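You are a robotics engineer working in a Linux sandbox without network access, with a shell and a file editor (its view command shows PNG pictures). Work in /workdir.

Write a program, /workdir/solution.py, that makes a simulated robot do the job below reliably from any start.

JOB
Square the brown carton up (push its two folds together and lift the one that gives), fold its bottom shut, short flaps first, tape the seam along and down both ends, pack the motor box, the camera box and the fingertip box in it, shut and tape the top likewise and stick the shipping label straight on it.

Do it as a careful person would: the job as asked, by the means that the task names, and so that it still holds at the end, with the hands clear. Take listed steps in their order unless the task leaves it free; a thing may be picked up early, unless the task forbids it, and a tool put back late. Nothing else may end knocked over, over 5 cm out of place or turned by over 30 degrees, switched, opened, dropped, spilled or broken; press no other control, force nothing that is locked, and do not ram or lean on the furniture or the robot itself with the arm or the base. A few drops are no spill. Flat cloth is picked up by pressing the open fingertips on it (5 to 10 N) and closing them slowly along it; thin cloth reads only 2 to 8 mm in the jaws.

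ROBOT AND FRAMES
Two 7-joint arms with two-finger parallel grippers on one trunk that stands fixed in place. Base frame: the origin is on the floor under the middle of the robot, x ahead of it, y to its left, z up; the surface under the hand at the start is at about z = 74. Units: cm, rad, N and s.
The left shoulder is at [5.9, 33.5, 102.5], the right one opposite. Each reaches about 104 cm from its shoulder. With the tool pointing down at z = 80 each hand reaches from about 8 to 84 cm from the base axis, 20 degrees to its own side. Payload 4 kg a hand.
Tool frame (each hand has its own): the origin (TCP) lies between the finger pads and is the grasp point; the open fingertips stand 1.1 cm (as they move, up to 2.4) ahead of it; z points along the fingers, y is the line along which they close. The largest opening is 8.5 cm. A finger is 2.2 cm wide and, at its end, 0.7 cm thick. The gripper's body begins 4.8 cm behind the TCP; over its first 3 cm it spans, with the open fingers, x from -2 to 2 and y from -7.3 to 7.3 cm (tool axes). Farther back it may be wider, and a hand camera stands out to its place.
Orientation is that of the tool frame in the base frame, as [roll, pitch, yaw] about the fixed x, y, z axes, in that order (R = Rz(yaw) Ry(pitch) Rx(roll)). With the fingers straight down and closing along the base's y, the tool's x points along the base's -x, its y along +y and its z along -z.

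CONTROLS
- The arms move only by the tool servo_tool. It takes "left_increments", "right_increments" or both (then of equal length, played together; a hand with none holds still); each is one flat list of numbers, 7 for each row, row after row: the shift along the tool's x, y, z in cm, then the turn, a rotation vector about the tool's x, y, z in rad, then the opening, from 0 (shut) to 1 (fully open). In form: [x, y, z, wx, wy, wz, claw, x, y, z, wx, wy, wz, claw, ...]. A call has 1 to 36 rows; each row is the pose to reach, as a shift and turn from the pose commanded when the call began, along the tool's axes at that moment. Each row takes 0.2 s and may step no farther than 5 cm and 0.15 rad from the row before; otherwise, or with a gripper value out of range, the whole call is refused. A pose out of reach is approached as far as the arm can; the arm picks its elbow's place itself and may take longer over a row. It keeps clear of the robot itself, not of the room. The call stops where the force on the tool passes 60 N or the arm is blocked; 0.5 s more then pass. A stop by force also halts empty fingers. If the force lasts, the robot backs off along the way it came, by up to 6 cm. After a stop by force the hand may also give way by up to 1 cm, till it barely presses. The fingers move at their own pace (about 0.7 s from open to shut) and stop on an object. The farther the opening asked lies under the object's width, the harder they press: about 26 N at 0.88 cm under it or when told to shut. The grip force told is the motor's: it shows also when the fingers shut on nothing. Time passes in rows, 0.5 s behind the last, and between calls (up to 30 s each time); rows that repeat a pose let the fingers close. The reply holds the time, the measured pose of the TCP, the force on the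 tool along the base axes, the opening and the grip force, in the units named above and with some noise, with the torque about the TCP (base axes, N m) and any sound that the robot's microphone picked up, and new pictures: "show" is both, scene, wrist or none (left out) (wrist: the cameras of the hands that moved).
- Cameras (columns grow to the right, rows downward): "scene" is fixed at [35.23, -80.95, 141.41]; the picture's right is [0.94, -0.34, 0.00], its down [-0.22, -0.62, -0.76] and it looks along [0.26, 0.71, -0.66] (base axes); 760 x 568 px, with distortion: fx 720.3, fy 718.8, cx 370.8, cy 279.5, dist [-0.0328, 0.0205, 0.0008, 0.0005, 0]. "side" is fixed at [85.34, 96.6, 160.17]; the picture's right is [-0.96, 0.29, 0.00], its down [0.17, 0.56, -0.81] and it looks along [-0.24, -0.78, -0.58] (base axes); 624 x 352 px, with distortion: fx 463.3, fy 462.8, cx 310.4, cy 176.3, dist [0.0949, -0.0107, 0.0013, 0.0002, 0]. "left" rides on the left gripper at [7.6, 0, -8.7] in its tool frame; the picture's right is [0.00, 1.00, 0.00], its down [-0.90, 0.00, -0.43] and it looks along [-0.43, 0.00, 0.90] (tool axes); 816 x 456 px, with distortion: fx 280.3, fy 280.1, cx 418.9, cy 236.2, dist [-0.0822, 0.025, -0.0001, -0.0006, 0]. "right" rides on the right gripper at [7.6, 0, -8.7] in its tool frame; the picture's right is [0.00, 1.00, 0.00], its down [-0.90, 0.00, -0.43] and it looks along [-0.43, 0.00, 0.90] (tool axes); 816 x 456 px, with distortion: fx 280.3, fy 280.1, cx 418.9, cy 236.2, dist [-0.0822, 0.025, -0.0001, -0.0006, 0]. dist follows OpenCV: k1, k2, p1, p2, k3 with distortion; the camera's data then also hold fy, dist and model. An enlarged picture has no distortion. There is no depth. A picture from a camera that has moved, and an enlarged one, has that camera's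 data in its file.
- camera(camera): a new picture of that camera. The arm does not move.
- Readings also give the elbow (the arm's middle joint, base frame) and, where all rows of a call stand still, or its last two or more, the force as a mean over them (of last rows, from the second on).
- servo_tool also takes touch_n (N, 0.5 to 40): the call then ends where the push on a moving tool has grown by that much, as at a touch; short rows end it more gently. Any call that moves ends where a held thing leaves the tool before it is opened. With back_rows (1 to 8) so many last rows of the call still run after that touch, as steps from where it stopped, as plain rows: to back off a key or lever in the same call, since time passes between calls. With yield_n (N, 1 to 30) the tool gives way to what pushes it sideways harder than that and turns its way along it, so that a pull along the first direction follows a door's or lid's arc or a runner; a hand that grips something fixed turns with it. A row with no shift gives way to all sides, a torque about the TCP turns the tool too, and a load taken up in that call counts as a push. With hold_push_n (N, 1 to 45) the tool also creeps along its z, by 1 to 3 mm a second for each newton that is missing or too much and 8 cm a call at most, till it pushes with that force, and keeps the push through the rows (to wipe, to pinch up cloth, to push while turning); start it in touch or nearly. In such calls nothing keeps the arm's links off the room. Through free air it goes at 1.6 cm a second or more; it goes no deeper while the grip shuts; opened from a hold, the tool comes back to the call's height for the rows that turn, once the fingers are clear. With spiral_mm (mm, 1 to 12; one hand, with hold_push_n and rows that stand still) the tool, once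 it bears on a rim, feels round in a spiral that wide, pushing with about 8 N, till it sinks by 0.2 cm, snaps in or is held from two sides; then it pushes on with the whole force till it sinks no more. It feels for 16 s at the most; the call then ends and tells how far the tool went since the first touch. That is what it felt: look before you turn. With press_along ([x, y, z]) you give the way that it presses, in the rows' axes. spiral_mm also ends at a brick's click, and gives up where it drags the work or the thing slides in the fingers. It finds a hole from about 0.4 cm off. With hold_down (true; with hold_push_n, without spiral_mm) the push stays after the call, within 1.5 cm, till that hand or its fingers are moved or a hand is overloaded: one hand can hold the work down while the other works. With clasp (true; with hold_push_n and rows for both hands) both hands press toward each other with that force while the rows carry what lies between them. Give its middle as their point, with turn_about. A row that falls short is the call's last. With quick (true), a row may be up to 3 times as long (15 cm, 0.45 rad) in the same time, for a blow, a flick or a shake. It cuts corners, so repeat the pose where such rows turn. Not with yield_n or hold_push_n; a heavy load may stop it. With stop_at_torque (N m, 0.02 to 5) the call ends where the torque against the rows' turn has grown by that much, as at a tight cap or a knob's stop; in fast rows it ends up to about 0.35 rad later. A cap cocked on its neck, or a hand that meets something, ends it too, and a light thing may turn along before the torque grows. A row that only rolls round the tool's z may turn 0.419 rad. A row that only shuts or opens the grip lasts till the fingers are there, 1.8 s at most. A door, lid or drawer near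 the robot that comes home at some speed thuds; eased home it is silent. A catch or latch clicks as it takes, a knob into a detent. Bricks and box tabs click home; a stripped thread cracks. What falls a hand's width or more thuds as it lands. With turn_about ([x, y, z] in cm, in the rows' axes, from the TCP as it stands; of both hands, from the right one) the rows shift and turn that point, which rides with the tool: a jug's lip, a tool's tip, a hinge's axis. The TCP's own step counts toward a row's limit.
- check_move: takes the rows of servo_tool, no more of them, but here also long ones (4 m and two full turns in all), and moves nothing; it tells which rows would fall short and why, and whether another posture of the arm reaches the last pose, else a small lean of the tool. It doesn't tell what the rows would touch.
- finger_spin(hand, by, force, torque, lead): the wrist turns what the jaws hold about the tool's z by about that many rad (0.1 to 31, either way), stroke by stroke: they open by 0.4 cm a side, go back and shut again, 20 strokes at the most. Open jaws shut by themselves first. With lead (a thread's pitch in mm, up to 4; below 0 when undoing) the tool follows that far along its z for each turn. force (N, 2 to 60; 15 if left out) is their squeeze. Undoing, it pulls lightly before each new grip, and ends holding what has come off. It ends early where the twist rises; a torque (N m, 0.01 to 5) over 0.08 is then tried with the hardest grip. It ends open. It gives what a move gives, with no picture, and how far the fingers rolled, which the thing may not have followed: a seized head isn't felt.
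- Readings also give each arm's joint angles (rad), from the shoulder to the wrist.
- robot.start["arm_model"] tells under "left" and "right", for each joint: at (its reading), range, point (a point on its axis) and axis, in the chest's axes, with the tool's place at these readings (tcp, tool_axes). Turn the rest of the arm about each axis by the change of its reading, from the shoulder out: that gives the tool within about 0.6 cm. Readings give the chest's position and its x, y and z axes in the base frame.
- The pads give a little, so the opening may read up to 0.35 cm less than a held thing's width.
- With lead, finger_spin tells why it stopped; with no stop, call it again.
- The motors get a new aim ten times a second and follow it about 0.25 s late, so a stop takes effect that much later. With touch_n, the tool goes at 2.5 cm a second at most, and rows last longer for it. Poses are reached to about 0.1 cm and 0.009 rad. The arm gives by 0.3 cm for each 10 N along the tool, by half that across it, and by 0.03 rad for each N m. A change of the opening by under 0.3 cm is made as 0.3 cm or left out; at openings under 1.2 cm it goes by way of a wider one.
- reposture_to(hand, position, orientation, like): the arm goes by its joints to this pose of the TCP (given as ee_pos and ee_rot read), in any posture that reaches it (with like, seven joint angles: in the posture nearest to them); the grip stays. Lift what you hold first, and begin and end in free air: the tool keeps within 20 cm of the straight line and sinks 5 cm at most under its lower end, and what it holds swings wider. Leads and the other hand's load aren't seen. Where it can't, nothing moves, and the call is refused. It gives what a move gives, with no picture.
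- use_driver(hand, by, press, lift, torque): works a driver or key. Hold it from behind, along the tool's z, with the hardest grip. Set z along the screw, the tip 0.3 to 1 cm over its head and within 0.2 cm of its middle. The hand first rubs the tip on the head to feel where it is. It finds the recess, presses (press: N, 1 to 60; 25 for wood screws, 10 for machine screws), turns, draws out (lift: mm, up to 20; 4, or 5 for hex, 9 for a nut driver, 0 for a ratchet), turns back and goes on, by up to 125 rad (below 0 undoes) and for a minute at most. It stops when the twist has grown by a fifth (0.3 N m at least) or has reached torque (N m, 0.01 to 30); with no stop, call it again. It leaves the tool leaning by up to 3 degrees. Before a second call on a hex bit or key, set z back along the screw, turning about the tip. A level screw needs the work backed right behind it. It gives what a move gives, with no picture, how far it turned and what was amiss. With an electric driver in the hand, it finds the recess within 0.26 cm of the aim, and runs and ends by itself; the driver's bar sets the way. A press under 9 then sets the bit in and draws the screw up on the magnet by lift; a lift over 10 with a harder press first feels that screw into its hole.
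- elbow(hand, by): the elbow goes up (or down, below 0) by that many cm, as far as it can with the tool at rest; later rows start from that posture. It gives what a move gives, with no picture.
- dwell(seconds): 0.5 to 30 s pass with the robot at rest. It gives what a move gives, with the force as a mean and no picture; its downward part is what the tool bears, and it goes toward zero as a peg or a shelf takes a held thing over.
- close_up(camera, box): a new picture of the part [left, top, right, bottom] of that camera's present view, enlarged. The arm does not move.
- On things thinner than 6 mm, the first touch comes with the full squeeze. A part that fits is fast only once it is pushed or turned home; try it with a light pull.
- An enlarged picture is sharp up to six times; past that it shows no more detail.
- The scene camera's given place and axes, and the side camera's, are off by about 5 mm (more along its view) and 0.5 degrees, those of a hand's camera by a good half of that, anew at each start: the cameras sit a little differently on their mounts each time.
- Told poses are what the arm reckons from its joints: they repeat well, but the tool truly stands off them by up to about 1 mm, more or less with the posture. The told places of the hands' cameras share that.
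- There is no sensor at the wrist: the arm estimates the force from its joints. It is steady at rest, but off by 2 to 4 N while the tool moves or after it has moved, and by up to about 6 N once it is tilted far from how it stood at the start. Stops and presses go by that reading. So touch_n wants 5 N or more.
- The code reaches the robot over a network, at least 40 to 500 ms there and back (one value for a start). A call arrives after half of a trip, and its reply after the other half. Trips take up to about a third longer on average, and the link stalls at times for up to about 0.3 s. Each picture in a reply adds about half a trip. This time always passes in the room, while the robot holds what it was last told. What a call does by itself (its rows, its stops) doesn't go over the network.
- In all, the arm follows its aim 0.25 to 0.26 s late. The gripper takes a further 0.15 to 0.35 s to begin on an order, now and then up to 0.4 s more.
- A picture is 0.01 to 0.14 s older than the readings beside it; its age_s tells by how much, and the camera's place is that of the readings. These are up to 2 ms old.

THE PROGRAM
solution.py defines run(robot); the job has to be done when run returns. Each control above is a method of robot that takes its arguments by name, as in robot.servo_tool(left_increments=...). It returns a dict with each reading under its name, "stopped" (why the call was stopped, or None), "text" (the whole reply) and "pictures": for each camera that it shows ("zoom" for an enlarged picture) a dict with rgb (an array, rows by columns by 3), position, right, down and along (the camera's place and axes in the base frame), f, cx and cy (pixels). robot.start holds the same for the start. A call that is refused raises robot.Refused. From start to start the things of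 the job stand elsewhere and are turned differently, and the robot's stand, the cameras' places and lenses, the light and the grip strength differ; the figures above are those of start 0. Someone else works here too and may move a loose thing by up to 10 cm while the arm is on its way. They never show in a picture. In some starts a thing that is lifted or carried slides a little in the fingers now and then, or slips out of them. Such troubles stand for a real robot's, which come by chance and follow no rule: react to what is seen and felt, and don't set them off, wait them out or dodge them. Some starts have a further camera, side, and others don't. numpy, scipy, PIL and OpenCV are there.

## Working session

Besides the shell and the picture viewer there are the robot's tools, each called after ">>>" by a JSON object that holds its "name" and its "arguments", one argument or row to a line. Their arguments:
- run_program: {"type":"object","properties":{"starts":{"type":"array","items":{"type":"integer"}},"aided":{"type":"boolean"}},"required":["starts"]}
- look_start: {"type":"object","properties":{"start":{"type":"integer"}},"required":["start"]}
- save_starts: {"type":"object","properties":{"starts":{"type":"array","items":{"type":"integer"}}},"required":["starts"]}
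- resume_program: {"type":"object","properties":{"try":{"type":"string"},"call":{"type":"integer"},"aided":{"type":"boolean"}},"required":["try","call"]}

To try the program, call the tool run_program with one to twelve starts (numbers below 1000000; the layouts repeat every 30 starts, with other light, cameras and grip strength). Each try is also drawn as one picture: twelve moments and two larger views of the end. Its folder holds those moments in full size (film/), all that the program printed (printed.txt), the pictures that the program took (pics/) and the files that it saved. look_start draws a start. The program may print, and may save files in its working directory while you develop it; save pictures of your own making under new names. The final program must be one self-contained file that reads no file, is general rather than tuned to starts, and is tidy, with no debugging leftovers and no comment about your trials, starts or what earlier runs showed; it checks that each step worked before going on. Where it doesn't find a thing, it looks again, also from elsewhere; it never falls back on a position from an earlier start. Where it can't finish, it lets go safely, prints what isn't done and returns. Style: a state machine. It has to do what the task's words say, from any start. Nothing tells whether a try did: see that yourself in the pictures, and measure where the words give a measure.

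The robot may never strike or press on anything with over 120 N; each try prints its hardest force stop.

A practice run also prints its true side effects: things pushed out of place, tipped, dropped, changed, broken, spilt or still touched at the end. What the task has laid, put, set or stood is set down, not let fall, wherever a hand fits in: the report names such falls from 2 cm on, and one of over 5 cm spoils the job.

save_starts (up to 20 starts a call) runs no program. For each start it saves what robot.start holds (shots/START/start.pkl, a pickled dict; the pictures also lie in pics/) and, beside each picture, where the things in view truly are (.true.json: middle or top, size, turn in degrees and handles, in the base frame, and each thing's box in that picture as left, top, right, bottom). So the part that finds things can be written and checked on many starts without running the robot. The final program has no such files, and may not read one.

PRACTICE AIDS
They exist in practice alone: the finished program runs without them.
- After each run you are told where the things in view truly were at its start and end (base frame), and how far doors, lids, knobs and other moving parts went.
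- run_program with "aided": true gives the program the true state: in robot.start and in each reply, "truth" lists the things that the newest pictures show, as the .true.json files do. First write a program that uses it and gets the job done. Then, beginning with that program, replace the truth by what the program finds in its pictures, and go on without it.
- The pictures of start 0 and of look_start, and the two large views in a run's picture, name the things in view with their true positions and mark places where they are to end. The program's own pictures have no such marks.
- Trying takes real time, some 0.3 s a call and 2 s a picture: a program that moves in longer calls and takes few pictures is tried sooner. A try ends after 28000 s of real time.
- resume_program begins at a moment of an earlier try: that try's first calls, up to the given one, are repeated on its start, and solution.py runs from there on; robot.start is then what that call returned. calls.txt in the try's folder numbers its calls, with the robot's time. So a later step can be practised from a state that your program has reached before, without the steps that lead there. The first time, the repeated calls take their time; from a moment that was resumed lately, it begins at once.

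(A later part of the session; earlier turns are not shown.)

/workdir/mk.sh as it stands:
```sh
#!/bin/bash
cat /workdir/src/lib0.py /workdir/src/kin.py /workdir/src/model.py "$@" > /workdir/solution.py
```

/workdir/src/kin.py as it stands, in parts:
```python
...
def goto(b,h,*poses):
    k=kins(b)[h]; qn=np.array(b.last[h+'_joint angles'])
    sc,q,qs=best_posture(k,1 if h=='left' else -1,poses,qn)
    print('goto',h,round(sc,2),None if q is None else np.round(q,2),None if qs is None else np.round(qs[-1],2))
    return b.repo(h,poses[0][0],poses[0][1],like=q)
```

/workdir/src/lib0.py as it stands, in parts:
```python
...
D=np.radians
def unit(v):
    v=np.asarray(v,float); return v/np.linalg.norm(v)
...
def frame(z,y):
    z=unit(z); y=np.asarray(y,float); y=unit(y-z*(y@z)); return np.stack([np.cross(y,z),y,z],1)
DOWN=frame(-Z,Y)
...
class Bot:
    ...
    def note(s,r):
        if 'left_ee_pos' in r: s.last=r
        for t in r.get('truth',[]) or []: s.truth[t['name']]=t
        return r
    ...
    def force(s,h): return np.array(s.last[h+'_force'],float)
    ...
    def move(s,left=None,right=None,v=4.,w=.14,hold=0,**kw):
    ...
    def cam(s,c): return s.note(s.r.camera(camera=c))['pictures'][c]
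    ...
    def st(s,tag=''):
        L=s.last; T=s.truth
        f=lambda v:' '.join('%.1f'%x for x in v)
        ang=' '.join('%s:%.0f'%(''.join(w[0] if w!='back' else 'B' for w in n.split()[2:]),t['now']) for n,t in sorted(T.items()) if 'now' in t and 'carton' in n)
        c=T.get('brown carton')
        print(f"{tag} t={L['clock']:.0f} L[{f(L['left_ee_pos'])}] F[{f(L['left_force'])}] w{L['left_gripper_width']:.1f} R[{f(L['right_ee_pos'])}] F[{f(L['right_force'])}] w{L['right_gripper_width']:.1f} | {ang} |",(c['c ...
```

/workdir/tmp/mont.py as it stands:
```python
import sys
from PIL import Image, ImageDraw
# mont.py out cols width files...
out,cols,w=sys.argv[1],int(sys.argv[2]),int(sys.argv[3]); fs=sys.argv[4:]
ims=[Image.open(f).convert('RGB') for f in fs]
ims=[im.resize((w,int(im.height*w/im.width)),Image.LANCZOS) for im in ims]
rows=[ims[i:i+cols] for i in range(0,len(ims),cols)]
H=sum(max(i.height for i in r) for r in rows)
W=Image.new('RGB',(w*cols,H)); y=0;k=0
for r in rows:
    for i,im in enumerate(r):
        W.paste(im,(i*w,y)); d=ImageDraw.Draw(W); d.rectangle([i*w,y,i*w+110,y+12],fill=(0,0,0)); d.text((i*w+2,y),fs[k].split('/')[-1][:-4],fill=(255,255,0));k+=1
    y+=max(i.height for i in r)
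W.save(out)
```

>>> {"name": "resume_program", "arguments": {
  "try": "006_start17",
  "call": 14,
  "aided": true
}}

```text
start 17: the program ran to its end; ended at 98 s after 26 calls; force stops 0; side effects: pk carton is still touched; pk carton right is still touched; pk carton left is still touched; picture: runs/011_start17/film.png
truly, at the start (base frame, cm): brown carton middle [47.5, -15.9, 74.2], turned -90.0 degrees; motor box middle [34.8, 15.4, 76.0], turned -173.0 degrees; brown carton inside top [43.0, -15.9, 83.4], turned -90.0 degrees; camera box middle [37.1, 24.5, 75.7], turned 124.0 degrees; fingertip box middle [47.4, 11.3, 75.5], turned -44.0 degrees; shipping label middle [59.0, 8.0, 81.5], turned -90.0 degrees; label feeder middle [61.6, 8.0, 77.7], turned -90.0 degrees; masking tape middle [58.5, 27.0, 75.2], turned -90.0 degrees; brown carton back wall middle [47.5, -34.1, 75.2], turned to 178.0 degrees (shut 90.0, open 0.0); brown carton right wall middle [47.5, -36.0, 74.5], turned to 2.0 degrees (shut 90.0, open 0.0); brown carton back bottom flap middle [37.8, -34.1, 75.2], turned to 0.0 degrees (shut 90.0, open 0.0); brown carton back top flap middle [57.2, -34.1, 75.2], turned to 0.0 degrees (shut 90.0, open 0.0); brown carton left wall middle [47.5, -14.0, 74.9], turned to 2.0 degrees (shut 90.0, open 0.0); brown carton right bottom flap middle [38.2, -36.0, 74.5], turned to -0.0 degrees (shut 90.0, open 0.0); brown carton right top flap middle [56.8, -36.0, 74.5], turned to -0.0 degrees (shut 90.0, open 0.0); brown carton left bottom flap middle [38.2, -14.0, 74.9], turned to 0.0 degrees (shut 90.0, open 0.0)
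truly, at the end (base frame, cm): brown carton middle [44.6, -17.6, 74.8], turned -91.0 degrees; motor box middle [34.8, 15.4, 76.0], turned -173.0 degrees; brown carton inside top [40.1, -18.0, 84.0], turned -91.0 degrees; camera box middle [37.1, 24.5, 75.7], turned 124.0 degrees; fingertip box middle [47.4, 11.3, 75.5], turned -44.0 degrees; shipping label middle [59.0, 8.0, 81.5], turned -90.0 degrees; brown carton left wall middle [44.6, -11.8, 83.1], turned to 57.5 degrees (shut 90.0, open 0.0); brown carton right wall middle [44.3, -34.0, 81.7], turned to 57.5 degrees (shut 90.0, open 0.0); brown carton back wall middle [44.4, -28.2, 89.9], turned to 122.5 degrees (shut 90.0, open 0.0); brown carton left bottom flap middle [35.3, -11.6, 83.1], turned to 0.0 degrees (shut 90.0, open 0.0); brown carton left top flap middle [53.9, -11.9, 83.1], turned to 0.0 degrees (shut 90.0, open 0.0); brown carton right top flap middle [53.6, -34.1, 81.6], turned to 0.0 degrees (shut 90.0, open 0.0); brown carton right bottom flap middle [35.1, -33.9, 81.6], turned to 0.0 degrees (shut 90.0, open 0.0); brown carton back top flap middle [54.1, -28.3, 89.9], turned to 0.0 degrees (shut 90.0, open 0.0); brown carton back bottom flap middle [34.7, -28.1, 89.9], turned to 0.0 degrees (shut 90.0, open 0.0); brown carton front bottom flap middle [34.9, -17.5, 74.8], turned to 0.0 degrees (shut 90.0, open 0.0)
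truly, parts that move: brown carton back wall turns from 90 (shut) to 0 (open) degrees: 178 at the start, 83 to 178 on the way, 122.5 at the end; brown carton right wall turns from 90 (shut) to 0 (open) degrees: 2 at the start, 2 to 97 on the way, 57.5 at the end; brown carton back bottom flap turns from 90 (shut) to 0 (open) degrees: 0 at the start, 0 to 0 on the way, 0 at the end; brown carton back top flap turns from 90 (shut) to 0 (open) degrees: 0 at the start, 0 to 0 on the way, 0 at the end; brown carton left wall turns from 90 (shut) to 0 (open) degrees: 2 at the start, 2 to 97 on the way, 57.5 at the end; brown carton right bottom flap turns from 90 (shut) to 0 (open) degrees: -0 at the start, -0 to -0 on the way, 0 at the end; brown carton right top flap turns from 90 (shut) to 0 (open) degrees: -0 at the start, -0 to -0 on the way, 0 at the end; brown carton left bottom flap turns from 90 (shut) to 0 (open) degrees: 0 at the start, 0 to 0 on the way, 0 at the end
goto right 2.48 [-0.82  0.39 -0.69  1.72  0.38  1.13 -1.57] [ 0.55  0.58 -0.13  1.63  0.55  1.38 -2.48]
in t=53 L[44.6 -4.8 76.5] F[-1.0 0.9 0.3] w0.0 R[44.6 -47.4 76.8] F[0.2 -0.3 0.6] w0.0 | Bbf:0 Btf:0 Bw:178 fbf:0 ftf:0 lbf:0 ltf:0 lw:2 rbf:0 rtf:0 rw:2 | ([44.6, -17.2, 74.2], -91.0, 0)
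3 t=55 L[44.8 -4.9 76.5] F[-3.8 21.0 6.9] w0.0 R[44.5 -47.2 77.2] F[0.4 -21.9 0.9] w0.0 | Bbf:0 Btf:0 Bw:177 fbf:0 ftf:0 lbf:0 ltf:0 lw:3 rbf:0 rtf:0 rw:3 | ([44.7, -17.1, 74.2], -91.0, 0)
6 t=57 L[44.8 -4.9 76.5] F[-3.5 20.9 6.9] w0.0 R[44.5 -47.1 78.2] F[0.7 -21.3 2.7] w0.0 | Bbf:0 Btf:0 Bw:174 fbf:0 ftf:0 lbf:0 ltf:0 lw:6 rbf:0 rtf:0 rw:6 | ([44.7, -17.1, 74.2], -91.0, 0)
15 t=60 L[44.8 -4.8 76.5] F[-3.0 20.0 6.4] w0.0 R[44.6 -46.5 81.1] F[0.1 -21.2 2.5] w0.0 | Bbf:0 Btf:0 Bw:164 fbf:0 ftf:0 lbf:0 ltf:0 lw:16 rbf:0 rtf:0 rw:16 | ([44.7, -17.1, 74.2], -91.0, 0)
30 t=64 L[44.8 -4.3 76.6] F[-0.8 9.9 3.3] w0.0 R[44.6 -44.5 85.4] F[-0.3 -11.1 3.5] w0.0 | Bbf:0 Btf:0 Bw:148 fbf:0 ftf:0 lbf:0 ltf:0 lw:32 rbf:0 rtf:0 rw:32 | ([44.7, -17.1, 74.4], -91.0, 1)
45 t=67 L[44.8 -4.0 76.6] F[0.9 6.3 2.8] w0.0 R[44.6 -41.5 89.3] F[-0.5 -7.6 5.1] w0.0 | Bbf:0 Btf:0 Bw:132 fbf:0 ftf:0 lbf:0 ltf:0 lw:48 rbf:0 rtf:0 rw:48 | ([44.7, -17.1, 74.6], -91.0, 2)
60 t=71 L[44.9 -3.8 76.5] F[-0.2 4.4 3.3] w0.0 R[44.6 -37.5 92.3] F[-0.9 -7.3 7.6] w0.0 | Bbf:0 Btf:0 Bw:116 fbf:0 ftf:0 lbf:0 ltf:0 lw:64 rbf:0 rtf:0 rw:64 | ([44.7, -17.1, 74.8], -91.0, 3)
75 t=75 L[44.7 -4.0 76.5] F[0.4 1.4 1.6] w0.0 R[44.6 -32.8 93.9] F[0.1 -2.2 2.5] w0.0 | Bbf:0 Btf:0 Bw:99 fbf:0 ftf:0 lbf:0 ltf:0 lw:81 rbf:0 rtf:0 rw:81 | ([44.6, -17.4, 74.8], -91.0, 4)
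90 t=78 L[44.6 -4.2 76.5] F[0.4 -0.2 0.7] w0.0 R[44.6 -28.0 94.4] F[-0.2 -1.6 0.8] w0.0 | Bbf:0 Btf:0 Bw:83 fbf:0 ftf:0 lbf:0 ltf:0 lw:97 rbf:0 rtf:0 rw:97 | ([44.5, -17.6, 75.0], -91.0, 3)
back t=86 L[44.6 -4.2 76.5] F[-0.2 -1.0 0.7] w0.0 R[44.6 -40.2 90.2] F[-1.2 -1.6 2.2] w0.0 | Bbf:0 Btf:0 Bw:122 fbf:0 ftf:0 lbf:0 ltf:0 lw:58 rbf:0 rtf:0 rw:58 | ([44.6, -17.6, 74.8], -91.0, 3)
10s t=97 L[44.6 -4.2 76.5] F[0.2 -0.8 0.6] w0.0 R[44.6 -40.2 90.2] F[-0.9 -1.3 1.9] w0.0 | Bbf:0 Btf:0 Bw:122 fbf:0 ftf:0 lbf:0 ltf:0 lw:58 rbf:0 rtf:0 rw:58 | ([44.6, -17.6, 74.8], -91.0, 3)
```

```bash
cd /workdir; python3 tmp/mont.py tmp/a.png 2 760 $(ls runs/011_start17/pics/*scene.png | tail -3 | head -2)
```

```text
(no output)
```

View /workdir/tmp/a.png

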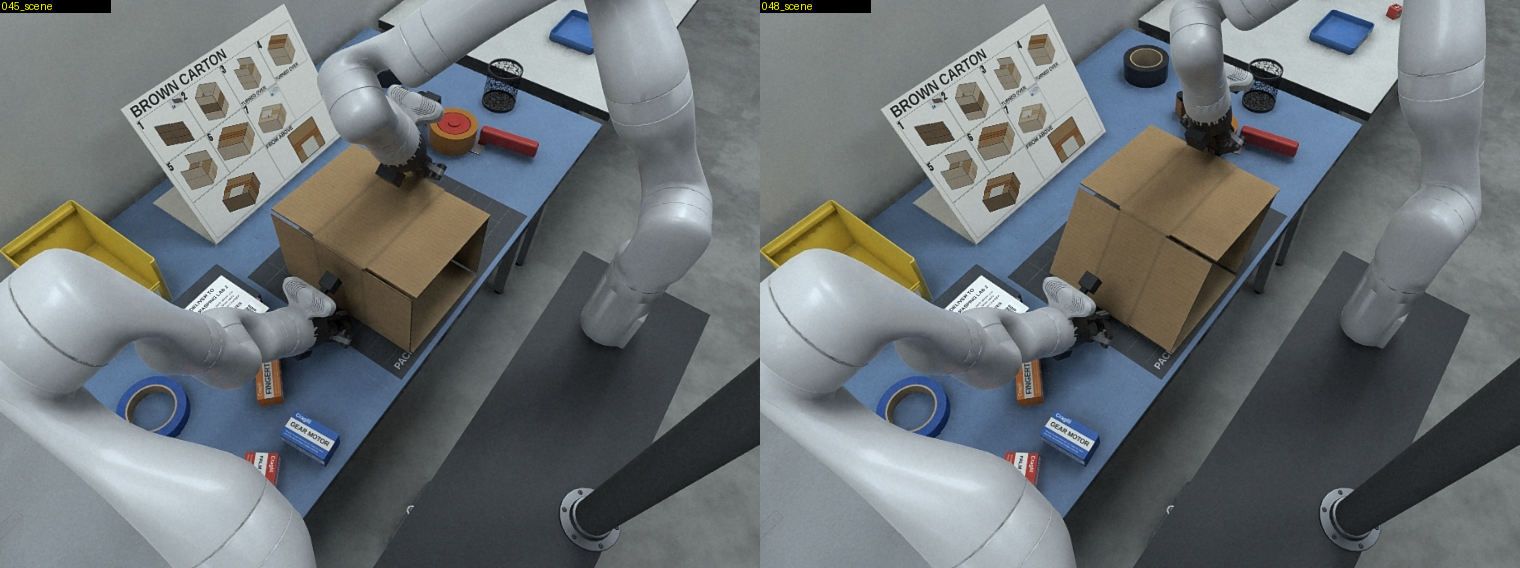

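```bash
cd /workdir; tail -8 runs/011_start17/calls.txt; cat > src/e3.py <<'E'
def run(robot):
    b=Bot(robot); cx=44.6; yl=-6.2; yh=-28.2
    def see(t): b.cam('scene'); b.st(t)
    def L(y,z,t):
        zl=np.array([0,-np.sin(D(t)),-np.cos(D(t))]); R=frame(zl,-X); return (np.array([cx,y,z])-zl*2.4-R[:,0]*1.1,R,0)
    def Rr(y,z,t,back=0):
        zr=np.array([0,np.sin(D(t)),-np.cos(D(t))]); R=frame(zr,-X); return (np.array([cx,y,z])-zr*(2.4-back)+R[:,0]*1.1,R,0)
    def arc(th,pre):
        t=-np.interp(th,[2,90],[6,35]); a=D(th*.45)
        return Rr(yh-18.2*np.cos(D(th))+pre*np.cos(a),74.3+18.2*np.sin(D(th))+.35-pre*np.sin(a)*.6,t,1.0)
    b.move(right=[arc(40,0),arc(30,-1)],v=.5,w=.05,hold=2); see('back')
    b.move(right=(b.cmd['right'][0]+Z*10,),hold=2); see('free')
    b.note(b.r.dwell(seconds=20)); see('20s')
E
./mk.sh src/e3.py
```

```text
33 74.7 s servo_tool
34 75.0 s camera
35 78.4 s servo_tool
36 78.7 s camera
37 85.7 s servo_tool
38 86.0 s camera
39 97.0 s dwell
40 97.3 s camera
```

>>> {"name": "resume_program", "arguments": {
  "try": "011_start17",
  "call": 40,
  "aided": true
}}

```text
start 17: the program ran to its end; ended at 126 s after 6 calls; force stops 0; side effects: pk carton left is still touched; picture: runs/012_start17/film.png
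truly, at the start (base frame, cm): brown carton middle [47.5, -15.9, 74.2], turned -90.0 degrees; motor box middle [34.8, 15.4, 76.0], turned -173.0 degrees; brown carton inside top [43.0, -15.9, 83.4], turned -90.0 degrees; camera box middle [37.1, 24.5, 75.7], turned 124.0 degrees; fingertip box middle [47.4, 11.3, 75.5], turned -44.0 degrees; shipping label middle [59.0, 8.0, 81.5], turned -90.0 degrees; label feeder middle [61.6, 8.0, 77.7], turned -90.0 degrees; masking tape middle [58.5, 27.0, 75.2], turned -90.0 degrees; brown carton back wall middle [47.5, -34.1, 75.2], turned to 178.0 degrees (shut 90.0, open 0.0); brown carton right wall middle [47.5, -36.0, 74.5], turned to 2.0 degrees (shut 90.0, open 0.0); brown carton back bottom flap middle [37.8, -34.1, 75.2], turned to 0.0 degrees (shut 90.0, open 0.0); brown carton back top flap middle [57.2, -34.1, 75.2], turned to 0.0 degrees (shut 90.0, open 0.0); brown carton left wall middle [47.5, -14.0, 74.9], turned to 2.0 degrees (shut 90.0, open 0.0); brown carton right bottom flap middle [38.2, -36.0, 74.5], turned to -0.0 degrees (shut 90.0, open 0.0); brown carton right top flap middle [56.8, -36.0, 74.5], turned to -0.0 degrees (shut 90.0, open 0.0); brown carton left bottom flap middle [38.2, -14.0, 74.9], turned to 0.0 degrees (shut 90.0, open 0.0)
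truly, at the end (base frame, cm): brown carton middle [44.6, -17.6, 74.7], turned -91.0 degrees; motor box middle [34.8, 15.4, 76.0], turned -173.0 degrees; brown carton inside top [40.1, -18.0, 84.0], turned -91.0 degrees; camera box middle [37.1, 24.5, 75.7], turned 124.0 degrees; fingertip box middle [47.4, 11.3, 75.5], turned -44.0 degrees; shipping label middle [59.0, 8.0, 81.5], turned -90.0 degrees; brown carton left wall middle [44.6, -14.6, 79.8], turned to 29.9 degrees (shut 90.0, open 0.0); brown carton left bottom flap middle [35.3, -14.5, 79.8], turned to 0.0 degrees (shut 90.0, open 0.0); brown carton left top flap middle [53.9, -14.8, 79.8], turned to 0.0 degrees (shut 90.0, open 0.0); brown carton front bottom flap middle [34.9, -17.5, 74.7], turned to 0.0 degrees (shut 90.0, open 0.0); brown carton front top flap middle [54.3, -17.7, 74.7], turned to 0.0 degrees (shut 90.0, open 0.0); brown carton back wall middle [44.4, -33.8, 83.4], turned to 150.1 degrees (shut 90.0, open 0.0); brown carton right wall middle [44.3, -36.8, 78.3], turned to 29.9 degrees (shut 90.0, open 0.0); brown carton back top flap middle [54.0, -34.0, 83.4], turned to 0.0 degrees (shut 90.0, open 0.0); brown carton back bottom flap middle [34.7, -33.7, 83.4], turned to 0.0 degrees (shut 90.0, open 0.0); brown carton right top flap middle [53.6, -36.9, 78.3], turned to 0.0 degrees (shut 90.0, open 0.0)
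truly, parts that move: brown carton back wall turns from 90 (shut) to 0 (open) degrees: 178 at the start, 83 to 178 on the way, 150.1 at the end; brown carton right wall turns from 90 (shut) to 0 (open) degrees: 2 at the start, 2 to 97 on the way, 29.9 at the end; brown carton back bottom flap turns from 90 (shut) to 0 (open) degrees: 0 at the start, 0 to 0 on the way, 0 at the end; brown carton back top flap turns from 90 (shut) to 0 (open) degrees: 0 at the start, 0 to 0 on the way, 0 at the end; brown carton left wall turns from 90 (shut) to 0 (open) degrees: 2 at the start, 2 to 97 on the way, 29.9 at the end; brown carton right bottom flap turns from 90 (shut) to 0 (open) degrees: -0 at the start, -0 to -0 on the way, 0 at the end; brown carton right top flap turns from 90 (shut) to 0 (open) degrees: -0 at the start, -0 to -0 on the way, 0 at the end; brown carton left bottom flap turns from 90 (shut) to 0 (open) degrees: 0 at the start, 0 to 0 on the way, 0 at the end
back t=102 L[44.6 -4.2 76.5] F[0.3 -1.3 0.6] w0.0 R[44.5 -45.5 85.5] F[-0.9 -1.2 1.2] w0.0 | Bbf:0 Btf:0 Bw:150 fbf:0 lbf:0 ltf:0 lw:30 rbf:0 rtf:0 rw:30 | ([44.6, -17.6, 74.7], -91.0, 3)
free t=104 L[44.6 -4.2 76.5] F[-0.1 -1.6 0.8] w0.0 R[44.6 -45.6 95.5] F[0.0 -0.2 1.1] w0.0 | Bbf:0 Btf:0 Bw:150 fbf:0 ftf:0 lbf:0 ltf:0 lw:30 rbf:0 rtf:0 rw:30 | ([44.6, -17.6, 74.7], -91.0, 3)
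20s t=125 L[44.6 -4.2 76.5] F[0.1 -1.7 0.7] w0.0 R[44.5 -45.6 95.5] F[0.0 -0.2 1.1] w0.0 | Bbf:0 Btf:0 Bw:150 fbf:0 ftf:0 lbf:0 ltf:0 lw:30 rbf:0 rtf:0 rw:30 | ([44.6, -17.6, 74.7], -91.0, 3)
```

```bash
cd /workdir; cat > src/e3.py <<'E'
def run(robot):
    b=Bot(robot); cx=44.6; yl=-6.2; yh=-28.2
    def see(t): b.cam('scene'); b.st(t)
    def Rr(y,z,t,back=0):
        zr=np.array([0,np.sin(D(t)),-np.cos(D(t))]); R=frame(zr,-X); return (np.array([cx,y,z])-zr*(2.4-back)+R[:,0]*1.1,R,0)
    def arc(th,pre,dz=0):
        t=-np.interp(th,[2,90],[6,35]); a=D(th*.45)
        return Rr(yh-18.2*np.cos(D(th))+pre*np.cos(a),74.3+18.2*np.sin(D(th))+.35-pre*np.sin(a)*.6+dz,t,1.0)
    p=b.cmd['right'][0].copy()
    b.move(right=(p-Y*2+Z*1,),v=.3,hold=2); see('off')
    b.move(right=(p-Y*8+Z*2,),v=.5,hold=2); see('off')
    b.move(right=(p-Y*14+Z*4,),v=.5,hold=2); see('off')
    b.note(b.r.dwell(seconds=20)); see('20s')
E
./mk.sh src/e3.py
```

```text
(no output)
```

>>> {"name": "resume_program", "arguments": {
  "try": "011_start17",
  "call": 36,
  "aided": true
}}

```text
start 17: the program ran to its end; ended at 112 s after 8 calls; force stops 0; side effects: pk carton left is still touched; picture: runs/013_start17/film.png
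truly, at the start (base frame, cm): brown carton middle [47.5, -15.9, 74.2], turned -90.0 degrees; motor box middle [34.8, 15.4, 76.0], turned -173.0 degrees; brown carton inside top [43.0, -15.9, 83.4], turned -90.0 degrees; camera box middle [37.1, 24.5, 75.7], turned 124.0 degrees; fingertip box middle [47.4, 11.3, 75.5], turned -44.0 degrees; shipping label middle [59.0, 8.0, 81.5], turned -90.0 degrees; label feeder middle [61.6, 8.0, 77.7], turned -90.0 degrees; masking tape middle [58.5, 27.0, 75.2], turned -90.0 degrees; brown carton back wall middle [47.5, -34.1, 75.2], turned to 178.0 degrees (shut 90.0, open 0.0); brown carton right wall middle [47.5, -36.0, 74.5], turned to 2.0 degrees (shut 90.0, open 0.0); brown carton back bottom flap middle [37.8, -34.1, 75.2], turned to 0.0 degrees (shut 90.0, open 0.0); brown carton back top flap middle [57.2, -34.1, 75.2], turned to 0.0 degrees (shut 90.0, open 0.0); brown carton left wall middle [47.5, -14.0, 74.9], turned to 2.0 degrees (shut 90.0, open 0.0); brown carton right bottom flap middle [38.2, -36.0, 74.5], turned to -0.0 degrees (shut 90.0, open 0.0); brown carton right top flap middle [56.8, -36.0, 74.5], turned to -0.0 degrees (shut 90.0, open 0.0); brown carton left bottom flap middle [38.2, -14.0, 74.9], turned to 0.0 degrees (shut 90.0, open 0.0)
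truly, at the end (base frame, cm): brown carton middle [44.6, -17.7, 74.7], turned -91.0 degrees; motor box middle [34.8, 15.4, 76.0], turned -173.0 degrees; brown carton inside top [40.1, -18.0, 84.0], turned -91.0 degrees; camera box middle [37.1, 24.5, 75.7], turned 124.0 degrees; fingertip box middle [47.4, 11.3, 75.5], turned -44.0 degrees; shipping label middle [59.0, 8.0, 81.5], turned -90.0 degrees; brown carton left wall middle [44.6, -14.8, 79.5], turned to 28.0 degrees (shut 90.0, open 0.0); brown carton left bottom flap middle [35.3, -14.7, 79.5], turned to 0.0 degrees (shut 90.0, open 0.0); brown carton left top flap middle [53.9, -15.0, 79.5], turned to 0.0 degrees (shut 90.0, open 0.0); brown carton front bottom flap middle [34.9, -17.5, 74.7], turned to 0.0 degrees (shut 90.0, open 0.0); brown carton front top flap middle [54.2, -17.8, 74.7], turned to 0.0 degrees (shut 90.0, open 0.0); brown carton back wall middle [44.3, -34.1, 82.9], turned to 152.0 degrees (shut 90.0, open 0.0); brown carton back top flap middle [54.0, -34.3, 82.9], turned to 0.0 degrees (shut 90.0, open 0.0); brown carton back bottom flap middle [34.6, -34.0, 82.9], turned to 0.0 degrees (shut 90.0, open 0.0); brown carton right wall middle [44.3, -37.0, 78.1], turned to 28.0 degrees (shut 90.0, open 0.0); label feeder middle [61.6, 8.0, 77.7], turned -90.0 degrees
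truly, parts that move: brown carton back wall turns from 90 (shut) to 0 (open) degrees: 178 at the start, 83 to 178 on the way, 152 at the end; brown carton right wall turns from 90 (shut) to 0 (open) degrees: 2 at the start, 2 to 97 on the way, 28 at the end; brown carton back bottom flap turns from 90 (shut) to 0 (open) degrees: 0 at the start, 0 to 0 on the way, 0 at the end; brown carton back top flap turns from 90 (shut) to 0 (open) degrees: 0 at the start, 0 to 0 on the way, 0 at the end; brown carton left wall turns from 90 (shut) to 0 (open) degrees: 2 at the start, 2 to 97 on the way, 28 at the end; brown carton right bottom flap turns from 90 (shut) to 0 (open) degrees: -0 at the start, -0 to -0 on the way, 0 at the end; brown carton right top flap turns from 90 (shut) to 0 (open) degrees: -0 at the start, -0 to -0 on the way, 0 at the end; brown carton left bottom flap turns from 90 (shut) to 0 (open) degrees: 0 at the start, 0 to 0 on the way, 0 at the end
off t=82 L[44.6 -4.2 76.5] F[0.1 -0.6 0.7] w0.0 R[44.6 -29.9 95.4] F[-0.7 -2.8 0.7] w0.0 | Bbf:0 Btf:0 Bw:92 fbf:0 lbf:0 ltf:0 lw:88 rbf:0 rtf:0 rw:88 | ([44.5, -17.6, 74.9], -91.0, 4)
off t=86 L[44.6 -4.2 76.5] F[0.2 -1.2 0.6] w0.0 R[44.6 -35.9 96.5] F[-0.2 -1.5 -0.5] w0.0 | Bbf:0 Btf:0 Bw:152 fbf:0 ftf:0 lbf:0 ltf:0 lw:28 rbf:0 rtf:0 rw:28 | ([44.6, -17.6, 74.7], -91.0, 3)
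off t=90 L[44.6 -4.2 76.5] F[0.5 -1.4 0.4] w0.0 R[44.6 -41.9 98.5] F[-0.8 -0.3 0.8] w0.0 | Bbf:0 Btf:0 Bw:152 fbf:0 ftf:0 lbf:0 ltf:0 lw:28 rbf:0 rtf:0 rw:28 | ([44.6, -17.6, 74.7], -91.0, 3)
20s t=112 L[44.6 -4.2 76.5] F[0.4 -1.8 0.5] w0.0 R[44.6 -41.9 98.5] F[-0.8 -0.3 0.9] w0.0 | Bbf:0 Btf:0 Bw:152 fbf:0 ftf:0 lbf:0 ltf:0 lw:28 rbf:0 rtf:0 rw:28 | ([44.6, -17.7, 74.7], -91.0, 3)
```

```bash
cd /workdir; cat > src/e3.py <<'E'
def run(robot):
    b=Bot(robot); cx=44.6; yl=-6.2; yh=-28.6
    def see(t): b.cam('scene'); b.st(t)
    def Rr(y,z,t,back=0):
        zr=np.array([0,np.sin(D(t)),-np.cos(D(t))]); R=frame(zr,-X); return (np.array([cx,y,z])-zr*(2.4-back)+R[:,0]*1.1,R,0)
    def arc(th,pre,dz=0):
        t=-np.interp(th,[2,90],[6,35]); a=D(th*.45)
        return Rr(yh-18.2*np.cos(D(th))+pre*np.cos(a),74.3+18.2*np.sin(D(th))+.35-pre*np.sin(a)*.6+dz,t,1.0)
    b.move(right=arc(90,.9),v=.3)
    p=b.cmd['left'][0].copy()
    b.move(left=[(p+Y*2+Z*.5,),(p+Y*6+Z*8,),(p+Y*25+Z*25,)],v=2); see('left off')
    for th in (100,110,120,130):
        b.move(right=arc(th,.9),v=.5); see(th)
    b.note(b.r.dwell(seconds=5))
    for th in (120,110,100,90,80,70,60):
        b.move(right=arc(th,0,.3),v=.5,hold=3); see(th)
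    b.move(right=(b.cmd['right'][0]+Z*6-Y*6,),hold=3); see('free')
E
./mk.sh src/e3.py
```

```text
(no output)
```

>>> {"name": "resume_program", "arguments": {
  "try": "011_start17",
  "call": 36,
  "aided": true
}}

```text
start 17: the program ran to its end; ended at 128 s after 28 calls; force stops 0; side effects: none; picture: runs/014_start17/film.png
truly, at the start (base frame, cm): brown carton middle [47.5, -15.9, 74.2], turned -90.0 degrees; motor box middle [34.8, 15.4, 76.0], turned -173.0 degrees; brown carton inside top [43.0, -15.9, 83.4], turned -90.0 degrees; camera box middle [37.1, 24.5, 75.7], turned 124.0 degrees; fingertip box middle [47.4, 11.3, 75.5], turned -44.0 degrees; shipping label middle [59.0, 8.0, 81.5], turned -90.0 degrees; label feeder middle [61.6, 8.0, 77.7], turned -90.0 degrees; masking tape middle [58.5, 27.0, 75.2], turned -90.0 degrees; brown carton back wall middle [47.5, -34.1, 75.2], turned to 178.0 degrees (shut 90.0, open 0.0); brown carton right wall middle [47.5, -36.0, 74.5], turned to 2.0 degrees (shut 90.0, open 0.0); brown carton back bottom flap middle [37.8, -34.1, 75.2], turned to 0.0 degrees (shut 90.0, open 0.0); brown carton back top flap middle [57.2, -34.1, 75.2], turned to 0.0 degrees (shut 90.0, open 0.0); brown carton left wall middle [47.5, -14.0, 74.9], turned to 2.0 degrees (shut 90.0, open 0.0); brown carton right bottom flap middle [38.2, -36.0, 74.5], turned to -0.0 degrees (shut 90.0, open 0.0); brown carton right top flap middle [56.8, -36.0, 74.5], turned to -0.0 degrees (shut 90.0, open 0.0); brown carton left bottom flap middle [38.2, -14.0, 74.9], turned to 0.0 degrees (shut 90.0, open 0.0)
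truly, at the end (base frame, cm): brown carton middle [44.6, -10.2, 74.2], turned -90.0 degrees; motor box middle [34.8, 15.4, 76.0], turned -173.0 degrees; brown carton inside top [40.2, -10.2, 83.5], turned -90.0 degrees; camera box middle [37.1, 24.5, 75.7], turned 124.0 degrees; fingertip box middle [47.4, 11.3, 75.5], turned -44.0 degrees; shipping label middle [59.0, 8.0, 81.5], turned -90.0 degrees; brown carton back wall middle [44.5, -26.7, 82.3], turned to 154.9 degrees (shut 90.0, open 0.0); brown carton right wall middle [44.5, -29.5, 78.1], turned to 25.1 degrees (shut 90.0, open 0.0); brown carton back top flap middle [54.2, -26.8, 82.3], turned to 0.0 degrees (shut 90.0, open 0.0); brown carton back bottom flap middle [34.8, -26.6, 82.3], turned to 0.0 degrees (shut 90.0, open 0.0); brown carton right top flap middle [53.8, -29.6, 78.0], turned to 0.0 degrees (shut 90.0, open 0.0); brown carton right bottom flap middle [35.2, -29.4, 78.0], turned to 0.0 degrees (shut 90.0, open 0.0); red tape gun middle [50.9, -59.6, 76.9], turned 10.0 degrees; masking tape middle [58.5, 27.0, 75.2], turned -90.0 degrees; label feeder middle [61.6, 8.0, 77.7], turned -90.0 degrees; brown carton left wall middle [44.6, -7.4, 78.4], turned to 25.1 degrees (shut 90.0, open 0.0)
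truly, parts that move: brown carton back wall turns from 90 (shut) to 0 (open) degrees: 178 at the start, 82.9 to 178 on the way, 154.9 at the end; brown carton right wall turns from 90 (shut) to 0 (open) degrees: 2 at the start, 2 to 97.1 on the way, 25.1 at the end; brown carton back bottom flap turns from 90 (shut) to 0 (open) degrees: 0 at the start, 0 to 0 on the way, 0 at the end; brown carton back top flap turns from 90 (shut) to 0 (open) degrees: 0 at the start, 0 to 0 on the way, 0 at the end; brown carton left wall turns from 90 (shut) to 0 (open) degrees: 2 at the start, 2 to 97.1 on the way, 25.1 at the end; brown carton right bottom flap turns from 90 (shut) to 0 (open) degrees: -0 at the start, -0 to -0 on the way, 0 at the end; brown carton right top flap turns from 90 (shut) to 0 (open) degrees: -0 at the start, -0 to -0 on the way, 0 at the end; brown carton left bottom flap turns from 90 (shut) to 0 (open) degrees: 0 at the start, 0 to 0.1 on the way, 0.1 at the end
0.0 R[44.6 -28.0 94.3] F[-0.5 -1.1 0.0] w0.0 | Bbf:0 Btf:0 Bw:155 fbf:0 ftf:-0 lbf:0 ltf:0 lw:25 rbf:0 rtf:0 rw:25 | ([44.6, -10.2, 74.2], -90.0, 0)
100 t=87 L[44.5 20.8 101.4] F[0.9 -2.1 -0.3] w0.0 R[44.6 -24.9 94.0] F[-0.8 -1.6 0.6] w0.0 | Bbf:0 Btf:0 Bw:155 fbf:0 ftf:-0 lbf:0 ltf:0 lw:25 rbf:0 rtf:0 rw:25 | ([44.6, -10.2, 74.2], -90.0, 0)
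110 t=90 L[44.5 20.8 101.4] F[0.6 -2.0 -0.7] w0.0 R[44.6 -21.9 93.1] F[-0.6 -1.3 1.1] w0.0 | Bbf:0 Btf:0 Bw:155 fbf:0 ftf:-0 lbf:0 ltf:0 lw:25 rbf:0 rtf:0 rw:25 | ([44.6, -10.2, 74.2], -90.0, 0)
120 t=93 L[44.5 20.8 101.4] F[0.4 -2.1 -0.5] w0.0 R[44.6 -19.0 91.8] F[-0.3 -1.2 1.0] w0.0 | Bbf:0 Btf:0 Bw:155 fbf:-0 ftf:-0 lbf:0 ltf:0 lw:25 rbf:0 rtf:0 rw:25 | ([44.6, -10.2, 74.2], -90.0, 0)
130 t=95 L[44.5 20.8 101.4] F[0.7 -1.8 -0.7] w0.0 R[44.7 -16.5 89.9] F[-0.2 -1.2 1.1] w0.0 | Bbf:0 Btf:0 Bw:155 fbf:-0 ftf:-0 lbf:0 ltf:0 lw:25 rbf:0 rtf:0 rw:25 | ([44.6, -10.2, 74.2], -90.0, 0)
120 t=105 L[44.5 20.8 101.4] F[0.8 -2.1 -0.6] w0.0 R[44.7 -19.6 92.5] F[0.2 -1.0 -0.4] w0.0 | Bbf:0 Btf:0 Bw:155 fbf:-0 ftf:-0 lbf:0 ltf:0 lw:25 rbf:0 rtf:0 rw:25 | ([44.6, -10.2, 74.2], -90.0, 0)
110 t=108 L[44.5 20.8 101.4] F[0.7 -2.1 -0.7] w0.0 R[44.6 -22.4 93.8] F[0.0 0.8 -0.6] w0.0 | Bbf:0 Btf:0 Bw:155 fbf:-0 ftf:-0 lbf:0 ltf:0 lw:25 rbf:0 rtf:0 rw:25 | ([44.6, -10.2, 74.2], -90.0, 0)
100 t=111 L[44.5 20.8 101.4] F[0.7 -2.1 -0.5] w0.0 R[44.6 -25.5 94.7] F[0.5 -0.5 1.2] w0.0 | Bbf:0 Btf:0 Bw:155 fbf:-0 ftf:-0 lbf:0 ltf:0 lw:25 rbf:0 rtf:0 rw:25 | ([44.6, -10.2, 74.2], -90.0, 0)
90 t=115 L[44.5 20.8 101.4] F[0.8 -2.1 -0.5] w0.0 R[44.6 -28.7 94.9] F[-0.5 -0.5 1.9] w0.0 | Bbf:0 Btf:0 Bw:155 fbf:-0 ftf:-0 lbf:0 ltf:0 lw:25 rbf:0 rtf:0 rw:25 | ([44.6, -10.2, 74.2], -90.0, 0)
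80 t=118 L[44.5 20.8 101.4] F[0.7 -1.9 -0.3] w0.0 R[44.6 -31.9 94.7] F[-0.4 -1.5 0.9] w0.0 | Bbf:0 Btf:0 Bw:155 fbf:-0 ftf:-0 lbf:0 ltf:0 lw:25 rbf:0 rtf:0 rw:25 | ([44.6, -10.2, 74.2], -90.0, 0)
70 t=121 L[44.5 20.8 101.4] F[1.0 -1.6 -0.2] w0.0 R[44.6 -35.0 93.9] F[-1.0 -2.0 1.8] w0.0 | Bbf:0 Btf:0 Bw:155 fbf:-0 ftf:-0 lbf:0 ltf:0 lw:25 rbf:0 rtf:0 rw:25 | ([44.6, -10.2, 74.2], -90.0, 0)
60 t=124 L[44.5 20.8 101.4] F[0.8 -1.2 -0.2] w0.0 R[44.6 -38.0 92.5] F[0.0 -1.4 0.3] w0.0 | Bbf:0 Btf:0 Bw:155 fbf:-0 ftf:-0 lbf:0 ltf:0 lw:25 rbf:0 rtf:0 rw:25 | ([44.6, -10.2, 74.2], -90.0, 0)
free t=127 L[44.5 20.8 101.4] F[0.6 -1.0 0.1] w0.0 R[44.6 -44.1 98.5] F[-0.2 -1.3 0.5] w0.0 | Bbf:0 Btf:0 Bw:155 fbf:-0 ftf:-0 lbf:0 ltf:0 lw:25 rbf:0 rtf:0 rw:25 | ([44.6, -10.2, 74.2], -90.0, 0)
```

```bash
cd /workdir; tail -2 runs/013_start17/calls.txt; cat > src/e3.py <<'E'
def run(robot):
    b=Bot(robot)
    def see(t,pr=1):
        b.cam('scene'); T=b.truth
        print(t,'%.0f'%b.last['clock'],np.round(b.force('right'),1),T['brown carton left wall']['now'],T['brown carton back wall']['now'],T['brown carton']['centre'],T['brown carton']['tilt'])
    p=b.cmd['left'][0].copy()
    b.move(left=[(p+Y*2+Z*.5,),(p+Y*4+Z*8,),(p+Z*25,)],v=2); see('left off')
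    c=b.truth['brown carton']['centre']; cx=c[0]; yl=c[1]+11; yh=c[1]-11
    def Rr(y,z,t,back=0):
        zr=np.array([0,np.sin(D(t)),-np.cos(D(t))]); R=frame(zr,-X); return (np.array([cx,y,z])-zr*(2.4-back)+R[:,0]*1.1,R,0)
    def arc(th,pre,dz=0):
        t=-np.interp(th,[2,90],[6,35]); a=D(th*.45)
        return Rr(yh-18.2*np.cos(D(th))+pre*np.cos(a),74.3+18.2*np.sin(D(th))+.35-pre*np.sin(a)*.6+dz,t,1.0)
    zl=unit([.7,-.25,-.75]); RL=frame(zl,Y); tp=np.array([cx-14.3+1.0,c[1]-2,74.4+.9])-zl*2.4
    goto(b,'left',(tp-X*6+Z*15,RL),(tp,RL))
    b.move(left=[(tp-X*3+Z*2,),(tp+Z*.5,)],v=2); b.move(left=(tp-Z*.8,),v=.3,hold=2); print(b.force('left'))
    b.move(right=[arc(25,-3,8),arc(25,-3,-.5)],v=2)
    for top in (100,120,135):
        b.move(right=[arc(t,.1,-.5) for t in range(30,top+1,5)],v=1); see(top)
        b.note(b.r.dwell(seconds=5))
        for th in range(top-15,20,-15):
            b.move(right=[arc(th+10,-.3,-.3),arc(th+5,-.5,-.3),arc(th,-.5,-.3)],v=1,hold=3); see(th)
        b.move(right=arc(25,-3,-.5),hold=3); see('free')
E
./mk.sh src/e3.py
```

```text
43 111.5 s dwell
44 111.8 s camera
```

>>> {"name": "resume_program", "arguments": {
  "try": "013_start17",
  "call": 44,
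  "aided": true
}}

```text
start 17: the program ran to its end; ended at 240 s after 59 calls; force stops 0; side effects: pk carton front bottom is still touched; picture: runs/015_start17/film.png
truly, at the start (base frame, cm): brown carton middle [47.5, -15.9, 74.2], turned -90.0 degrees; motor box middle [34.8, 15.4, 76.0], turned -173.0 degrees; brown carton inside top [43.0, -15.9, 83.4], turned -90.0 degrees; camera box middle [37.1, 24.5, 75.7], turned 124.0 degrees; fingertip box middle [47.4, 11.3, 75.5], turned -44.0 degrees; shipping label middle [59.0, 8.0, 81.5], turned -90.0 degrees; label feeder middle [61.6, 8.0, 77.7], turned -90.0 degrees; masking tape middle [58.5, 27.0, 75.2], turned -90.0 degrees; brown carton back wall middle [47.5, -34.1, 75.2], turned to 178.0 degrees (shut 90.0, open 0.0); brown carton right wall middle [47.5, -36.0, 74.5], turned to 2.0 degrees (shut 90.0, open 0.0); brown carton back bottom flap middle [37.8, -34.1, 75.2], turned to 0.0 degrees (shut 90.0, open 0.0); brown carton back top flap middle [57.2, -34.1, 75.2], turned to 0.0 degrees (shut 90.0, open 0.0); brown carton left wall middle [47.5, -14.0, 74.9], turned to 2.0 degrees (shut 90.0, open 0.0); brown carton right bottom flap middle [38.2, -36.0, 74.5], turned to -0.0 degrees (shut 90.0, open 0.0); brown carton right top flap middle [56.8, -36.0, 74.5], turned to -0.0 degrees (shut 90.0, open 0.0); brown carton left bottom flap middle [38.2, -14.0, 74.9], turned to 0.0 degrees (shut 90.0, open 0.0)
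truly, at the end (base frame, cm): brown carton middle [44.6, -17.5, 74.2], turned -90.0 degrees; motor box middle [34.8, 15.4, 76.0], turned -173.0 degrees; camera box middle [37.1, 24.5, 75.7], turned 124.0 degrees; fingertip box middle [47.4, 11.3, 75.5], turned -44.0 degrees; shipping label middle [59.0, 8.0, 81.5], turned -90.0 degrees; brown carton front bottom flap middle [34.9, -17.5, 74.2], turned to -0.0 degrees (shut 90.0, open 0.0); brown carton right bottom flap middle [35.3, -28.1, 83.4], turned to -0.0 degrees (shut 90.0, open 0.0); red tape gun middle [50.9, -59.6, 76.9], turned 10.0 degrees; brown carton left bottom flap middle [35.3, -5.7, 83.4], turned to 0.0 degrees (shut 90.0, open 0.0); brown carton back bottom flap middle [34.9, -16.4, 92.7], turned to 0.0 degrees (shut 90.0, open 0.0); brown carton right wall middle [44.6, -28.1, 83.5], turned to 93.3 degrees (shut 90.0, open 0.0); brown carton left wall middle [44.6, -5.7, 83.4], turned to 93.3 degrees (shut 90.0, open 0.0); brown carton back wall middle [44.6, -16.4, 92.7], turned to 86.7 degrees (shut 90.0, open 0.0); brown carton right top flap middle [53.9, -28.1, 83.4], turned to -0.0 degrees (shut 90.0, open 0.0); brown carton front top flap middle [54.3, -17.5, 74.2], turned to 0.0 degrees (shut 90.0, open 0.0); brown carton left top flap middle [53.9, -5.8, 83.4], turned to 0.0 degrees (shut 90.0, open 0.0)
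truly, parts that move: brown carton back wall turns from 90 (shut) to 0 (open) degrees: 178 at the start, 45 to 178 on the way, 86.7 at the end; brown carton right wall turns from 90 (shut) to 0 (open) degrees: 2 at the start, 2 to 135 on the way, 93.3 at the end; brown carton back bottom flap turns from 90 (shut) to 0 (open) degrees: 0 at the start, 0 to 0 on the way, 0 at the end; brown carton back top flap turns from 90 (shut) to 0 (open) degrees: 0 at the start, 0 to 0 on the way, 0 at the end; brown carton left wall turns from 90 (shut) to 0 (open) degrees: 2 at the start, 2 to 135 on the way, 93.3 at the end; brown carton right bottom flap turns from 90 (shut) to 0 (open) degrees: -0 at the start, -0 to -0 on the way, -0 at the end; brown carton right top flap turns from 90 (shut) to 0 (open) degrees: -0 at the start, -0 to -0 on the way, -0 at the end; brown carton left bottom flap turns from 90 (shut) to 0 (open) degrees: 0 at the start, 0 to 0 on the way, 0 at the end
left off 116 [-1.2 -0.2  0.7] 28.0 152.0 [44.6, -17.6, 74.2] 0
goto left 1.66 [ 1.01  0.88 -1.05  1.78  1.56  1.5   0.61] [ 1.06  1.07 -0.7   1.83  1.81  1.23  0.38]
[-0.8  4.1 13.8]
100 139 [-0.3 -2.4  1.8] 101.7 78.3 [44.5, -17.6, 74.2] 0
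85 148 [-0.1 -1.6  1.3] 84.3 95.7 [44.5, -17.6, 74.2] 0
70 151 [-0.9 -2.3  1.5] 68.8 111.2 [44.5, -17.6, 74.2] 0
55 154 [-0.7 -1.2  1.3] 52.8 127.2 [44.5, -17.6, 74.2] 0
40 157 [-0.2  0.5  1.8] 40.8 139.2 [44.5, -17.6, 74.2] 0
25 161 [1.  0.2 0.7] 40.8 139.2 [44.5, -17.6, 74.2] 0
free 163 [ 0.6 -1.6  0.3] 40.8 139.2 [44.5, -17.6, 74.2] 0
120 173 [-1.8 -0.3  1.4] 121.7 58.3 [44.6, -17.6, 74.2] 0
105 182 [-0.8 -2.1  0.5] 104.6 75.4 [44.6, -17.6, 74.2] 0
90 185 [-1.3 -0.9  1.4] 89.4 90.6 [44.6, -17.6, 74.2] 0
75 188 [-0.7 -1.4 -0.1] 73.9 106.1 [44.6, -17.6, 74.2] 0
60 191 [ 0.8 -0.2  0.9] 64.6 115.4 [44.6, -17.6, 74.2] 0
45 194 [-0.6 -0.7  1. ] 64.6 115.4 [44.6, -17.6, 74.2] 0
30 197 [-1.1 -0.7  1.3] 64.6 115.4 [44.6, -17.6, 74.2] 0
free 199 [-0.4 -1.4 -0.1] 64.6 115.4 [44.6, -17.6, 74.2] 0
135 210 [-2.1 -8.9 11.5] 135.0 45.0 [44.6, -17.5, 74.2] 0
120 219 [-0.2 -0.3  0.5] 119.6 60.4 [44.6, -17.5, 74.2] 0
105 222 [ 0.  -0.8  0.4] 104.4 75.6 [44.6, -17.5, 74.2] 0
90 225 [-0.6 -1.4 -0.8] 93.4 86.6 [44.6, -17.5, 74.2] 0
75 228 [-0.7  0.3  1.1] 93.4 86.6 [44.6, -17.5, 74.2] 0
60 232 [-0.3 -0.9  0.7] 93.4 86.6 [44.6, -17.5, 74.2] 0
45 235 [ 0.4 -0.6  1.1] 93.4 86.6 [44.6, -17.5, 74.2] 0
30 238 [-0.7 -0.7  0.2] 93.3 86.7 [44.6, -17.5, 74.2] 0
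free 240 [ 0.5 -0.4  0.3] 93.3 86.7 [44.6, -17.5, 74.2] 0
```

```bash
cd /workdir
cat > tmp/geo.py <<'E'
import json,numpy as np,cv2
def load(f):
    c=json.load(open(f+'.json')); 
    for k in ('position','right','down','along'): c[k]=np.array(c[k])
    return c
def ray(c,u,v):
    K=np.array([[c['f'],0,c['cx']],[0,c.get('fy',c['f']),c['cy']],[0,0,1.]])
    x,y=cv2.undistortPoints(np.array([[[u,v]]],float),K,np.array(c.get('dist',[0]*5),float))[0,0]
    d=c['right']*x+c['down']*y+c['along']; return c['position'],d/np.linalg.norm(d)
def tri(rs):
    A=sum(np.eye(3)-np.outer(d,d) for p,d in rs); b=sum((np.eye(3)-np.outer(d,d))@p for p,d in rs)
    x=np.linalg.solve(A,b); return x,[round(float(np.linalg.norm(np.cross(x-p,d))),2) for p,d in rs]
def onz(r,z): return r[0]+r[1]*(z-r[0][2])/r[1][2]
E
cat > tmp/g1.py <<'E'
exec(open('/workdir/tmp/geo.py').read())
np.set_printoptions(precision=2,suppress=True)
P='/workdir/runs/004_start0/pics/'
a,b,c,d=[load(P+n) for n in ('005_zoom','010_zoom','015_zoom','020_zoom')]
e=load('/workdir/runs/003_start0/pics/009_right')
t=np.radians(10); G=lambda p:np.array([[np.cos(t),np.sin(t),0],[-np.sin(t),np.cos(t),0],[0,0,1]])@(p-[55.9,-54.6,76.9])
x,r=tri([ray(a,324,319),ray(b,1293-816,372),ray(c,277,712-453)]); print('roller top',G(x),r); z=x[2]
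print('dia',np.linalg.norm(onz(ray(a,279,319),z)-onz(ray(a,369,319),z)))
x,r=tri([ray(a,411,265),ray(b,1221-816,305),ray(c,398,751-453)]); print('blade tip',G(x),r)
x,r=tri([ray(a,369,243),ray(b,1189-816,335)]); print('blade root',G(x),r)
x,r=tri([ray(e,471,211),ray(d,1288-816,896-453)]); print('knob',G(x),r)
for n,uv in dict(rollL=(413,205),rollR=(528,205),rollc=(470,206)).items(): print(n,G(onz(ray(e,*uv),79.3)))
for n,uv in dict(h1=(1176-816,784-453),h2=(1224-816,782-453),h3=(1105-816,0),h4=(1165-816,0)).items(): print(n,G(onz(ray(d,*uv),79.3)))
for n,uv in dict(p1=(1224-816,716-453),p2=(1284-816,708-453)).items(): print(n,G(onz(ray(d,*uv),74.2)))
for n,uv in dict(p1=(323,105),p2=(316,25),p3=(320,210)).items(): print(n,G(onz(ray(a,*uv),74.2)))
f=load('/workdir/runs/003_start0/pics/002_zoom')
x,r=tri([ray(f,68,62),ray(load('/workdir/runs/003_start0/pics/000_right'),27,97)]); print(G(onz(ray(f,68,62),79.3)), G(onz(ray(f,140,57),74.6)))
x,r=tri([ray(f,192,238),ray(d,1176-816,784-453)]); print(G(x),r)
E
python3 tmp/g1.py
```

```text
roller top [14.04 -5.27  2.36] [0.01, 0.21, 0.2]
dia 2.4222181518023653
blade tip [12.94 -2.67  2.28] [0.02, 0.23, 0.24]
blade root [12.   -3.59  2.24] [0.14, 0.14]
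knob [4.3  0.91 0.74] [0.04, 0.04]
rollL [ 2.13 -4.41  2.4 ]
rollR [3.99 6.02 2.4 ]
rollc [3.15 0.7  2.4 ]
h1 [-3.18 -2.81  2.4 ]
h2 [-2.92 -0.93  2.4 ]
h3 [-14.46  -2.52   2.4 ]
h4 [-14.14  -0.72   2.4 ]
p1 [-3.98 -0.73 -2.7 ]
p2 [-3.86  2.11 -2.7 ]
p1 [ 9.56 -4.74 -2.7 ]
p2 [ 7.25 -4.45 -2.7 ]
p3 [12.77 -5.52 -2.7 ]
[-14.94  -0.96   2.4 ] [-15.51  -1.53  -2.3 ]
[-2.61 -3.05  0.99] [0.05, 0.05]
```

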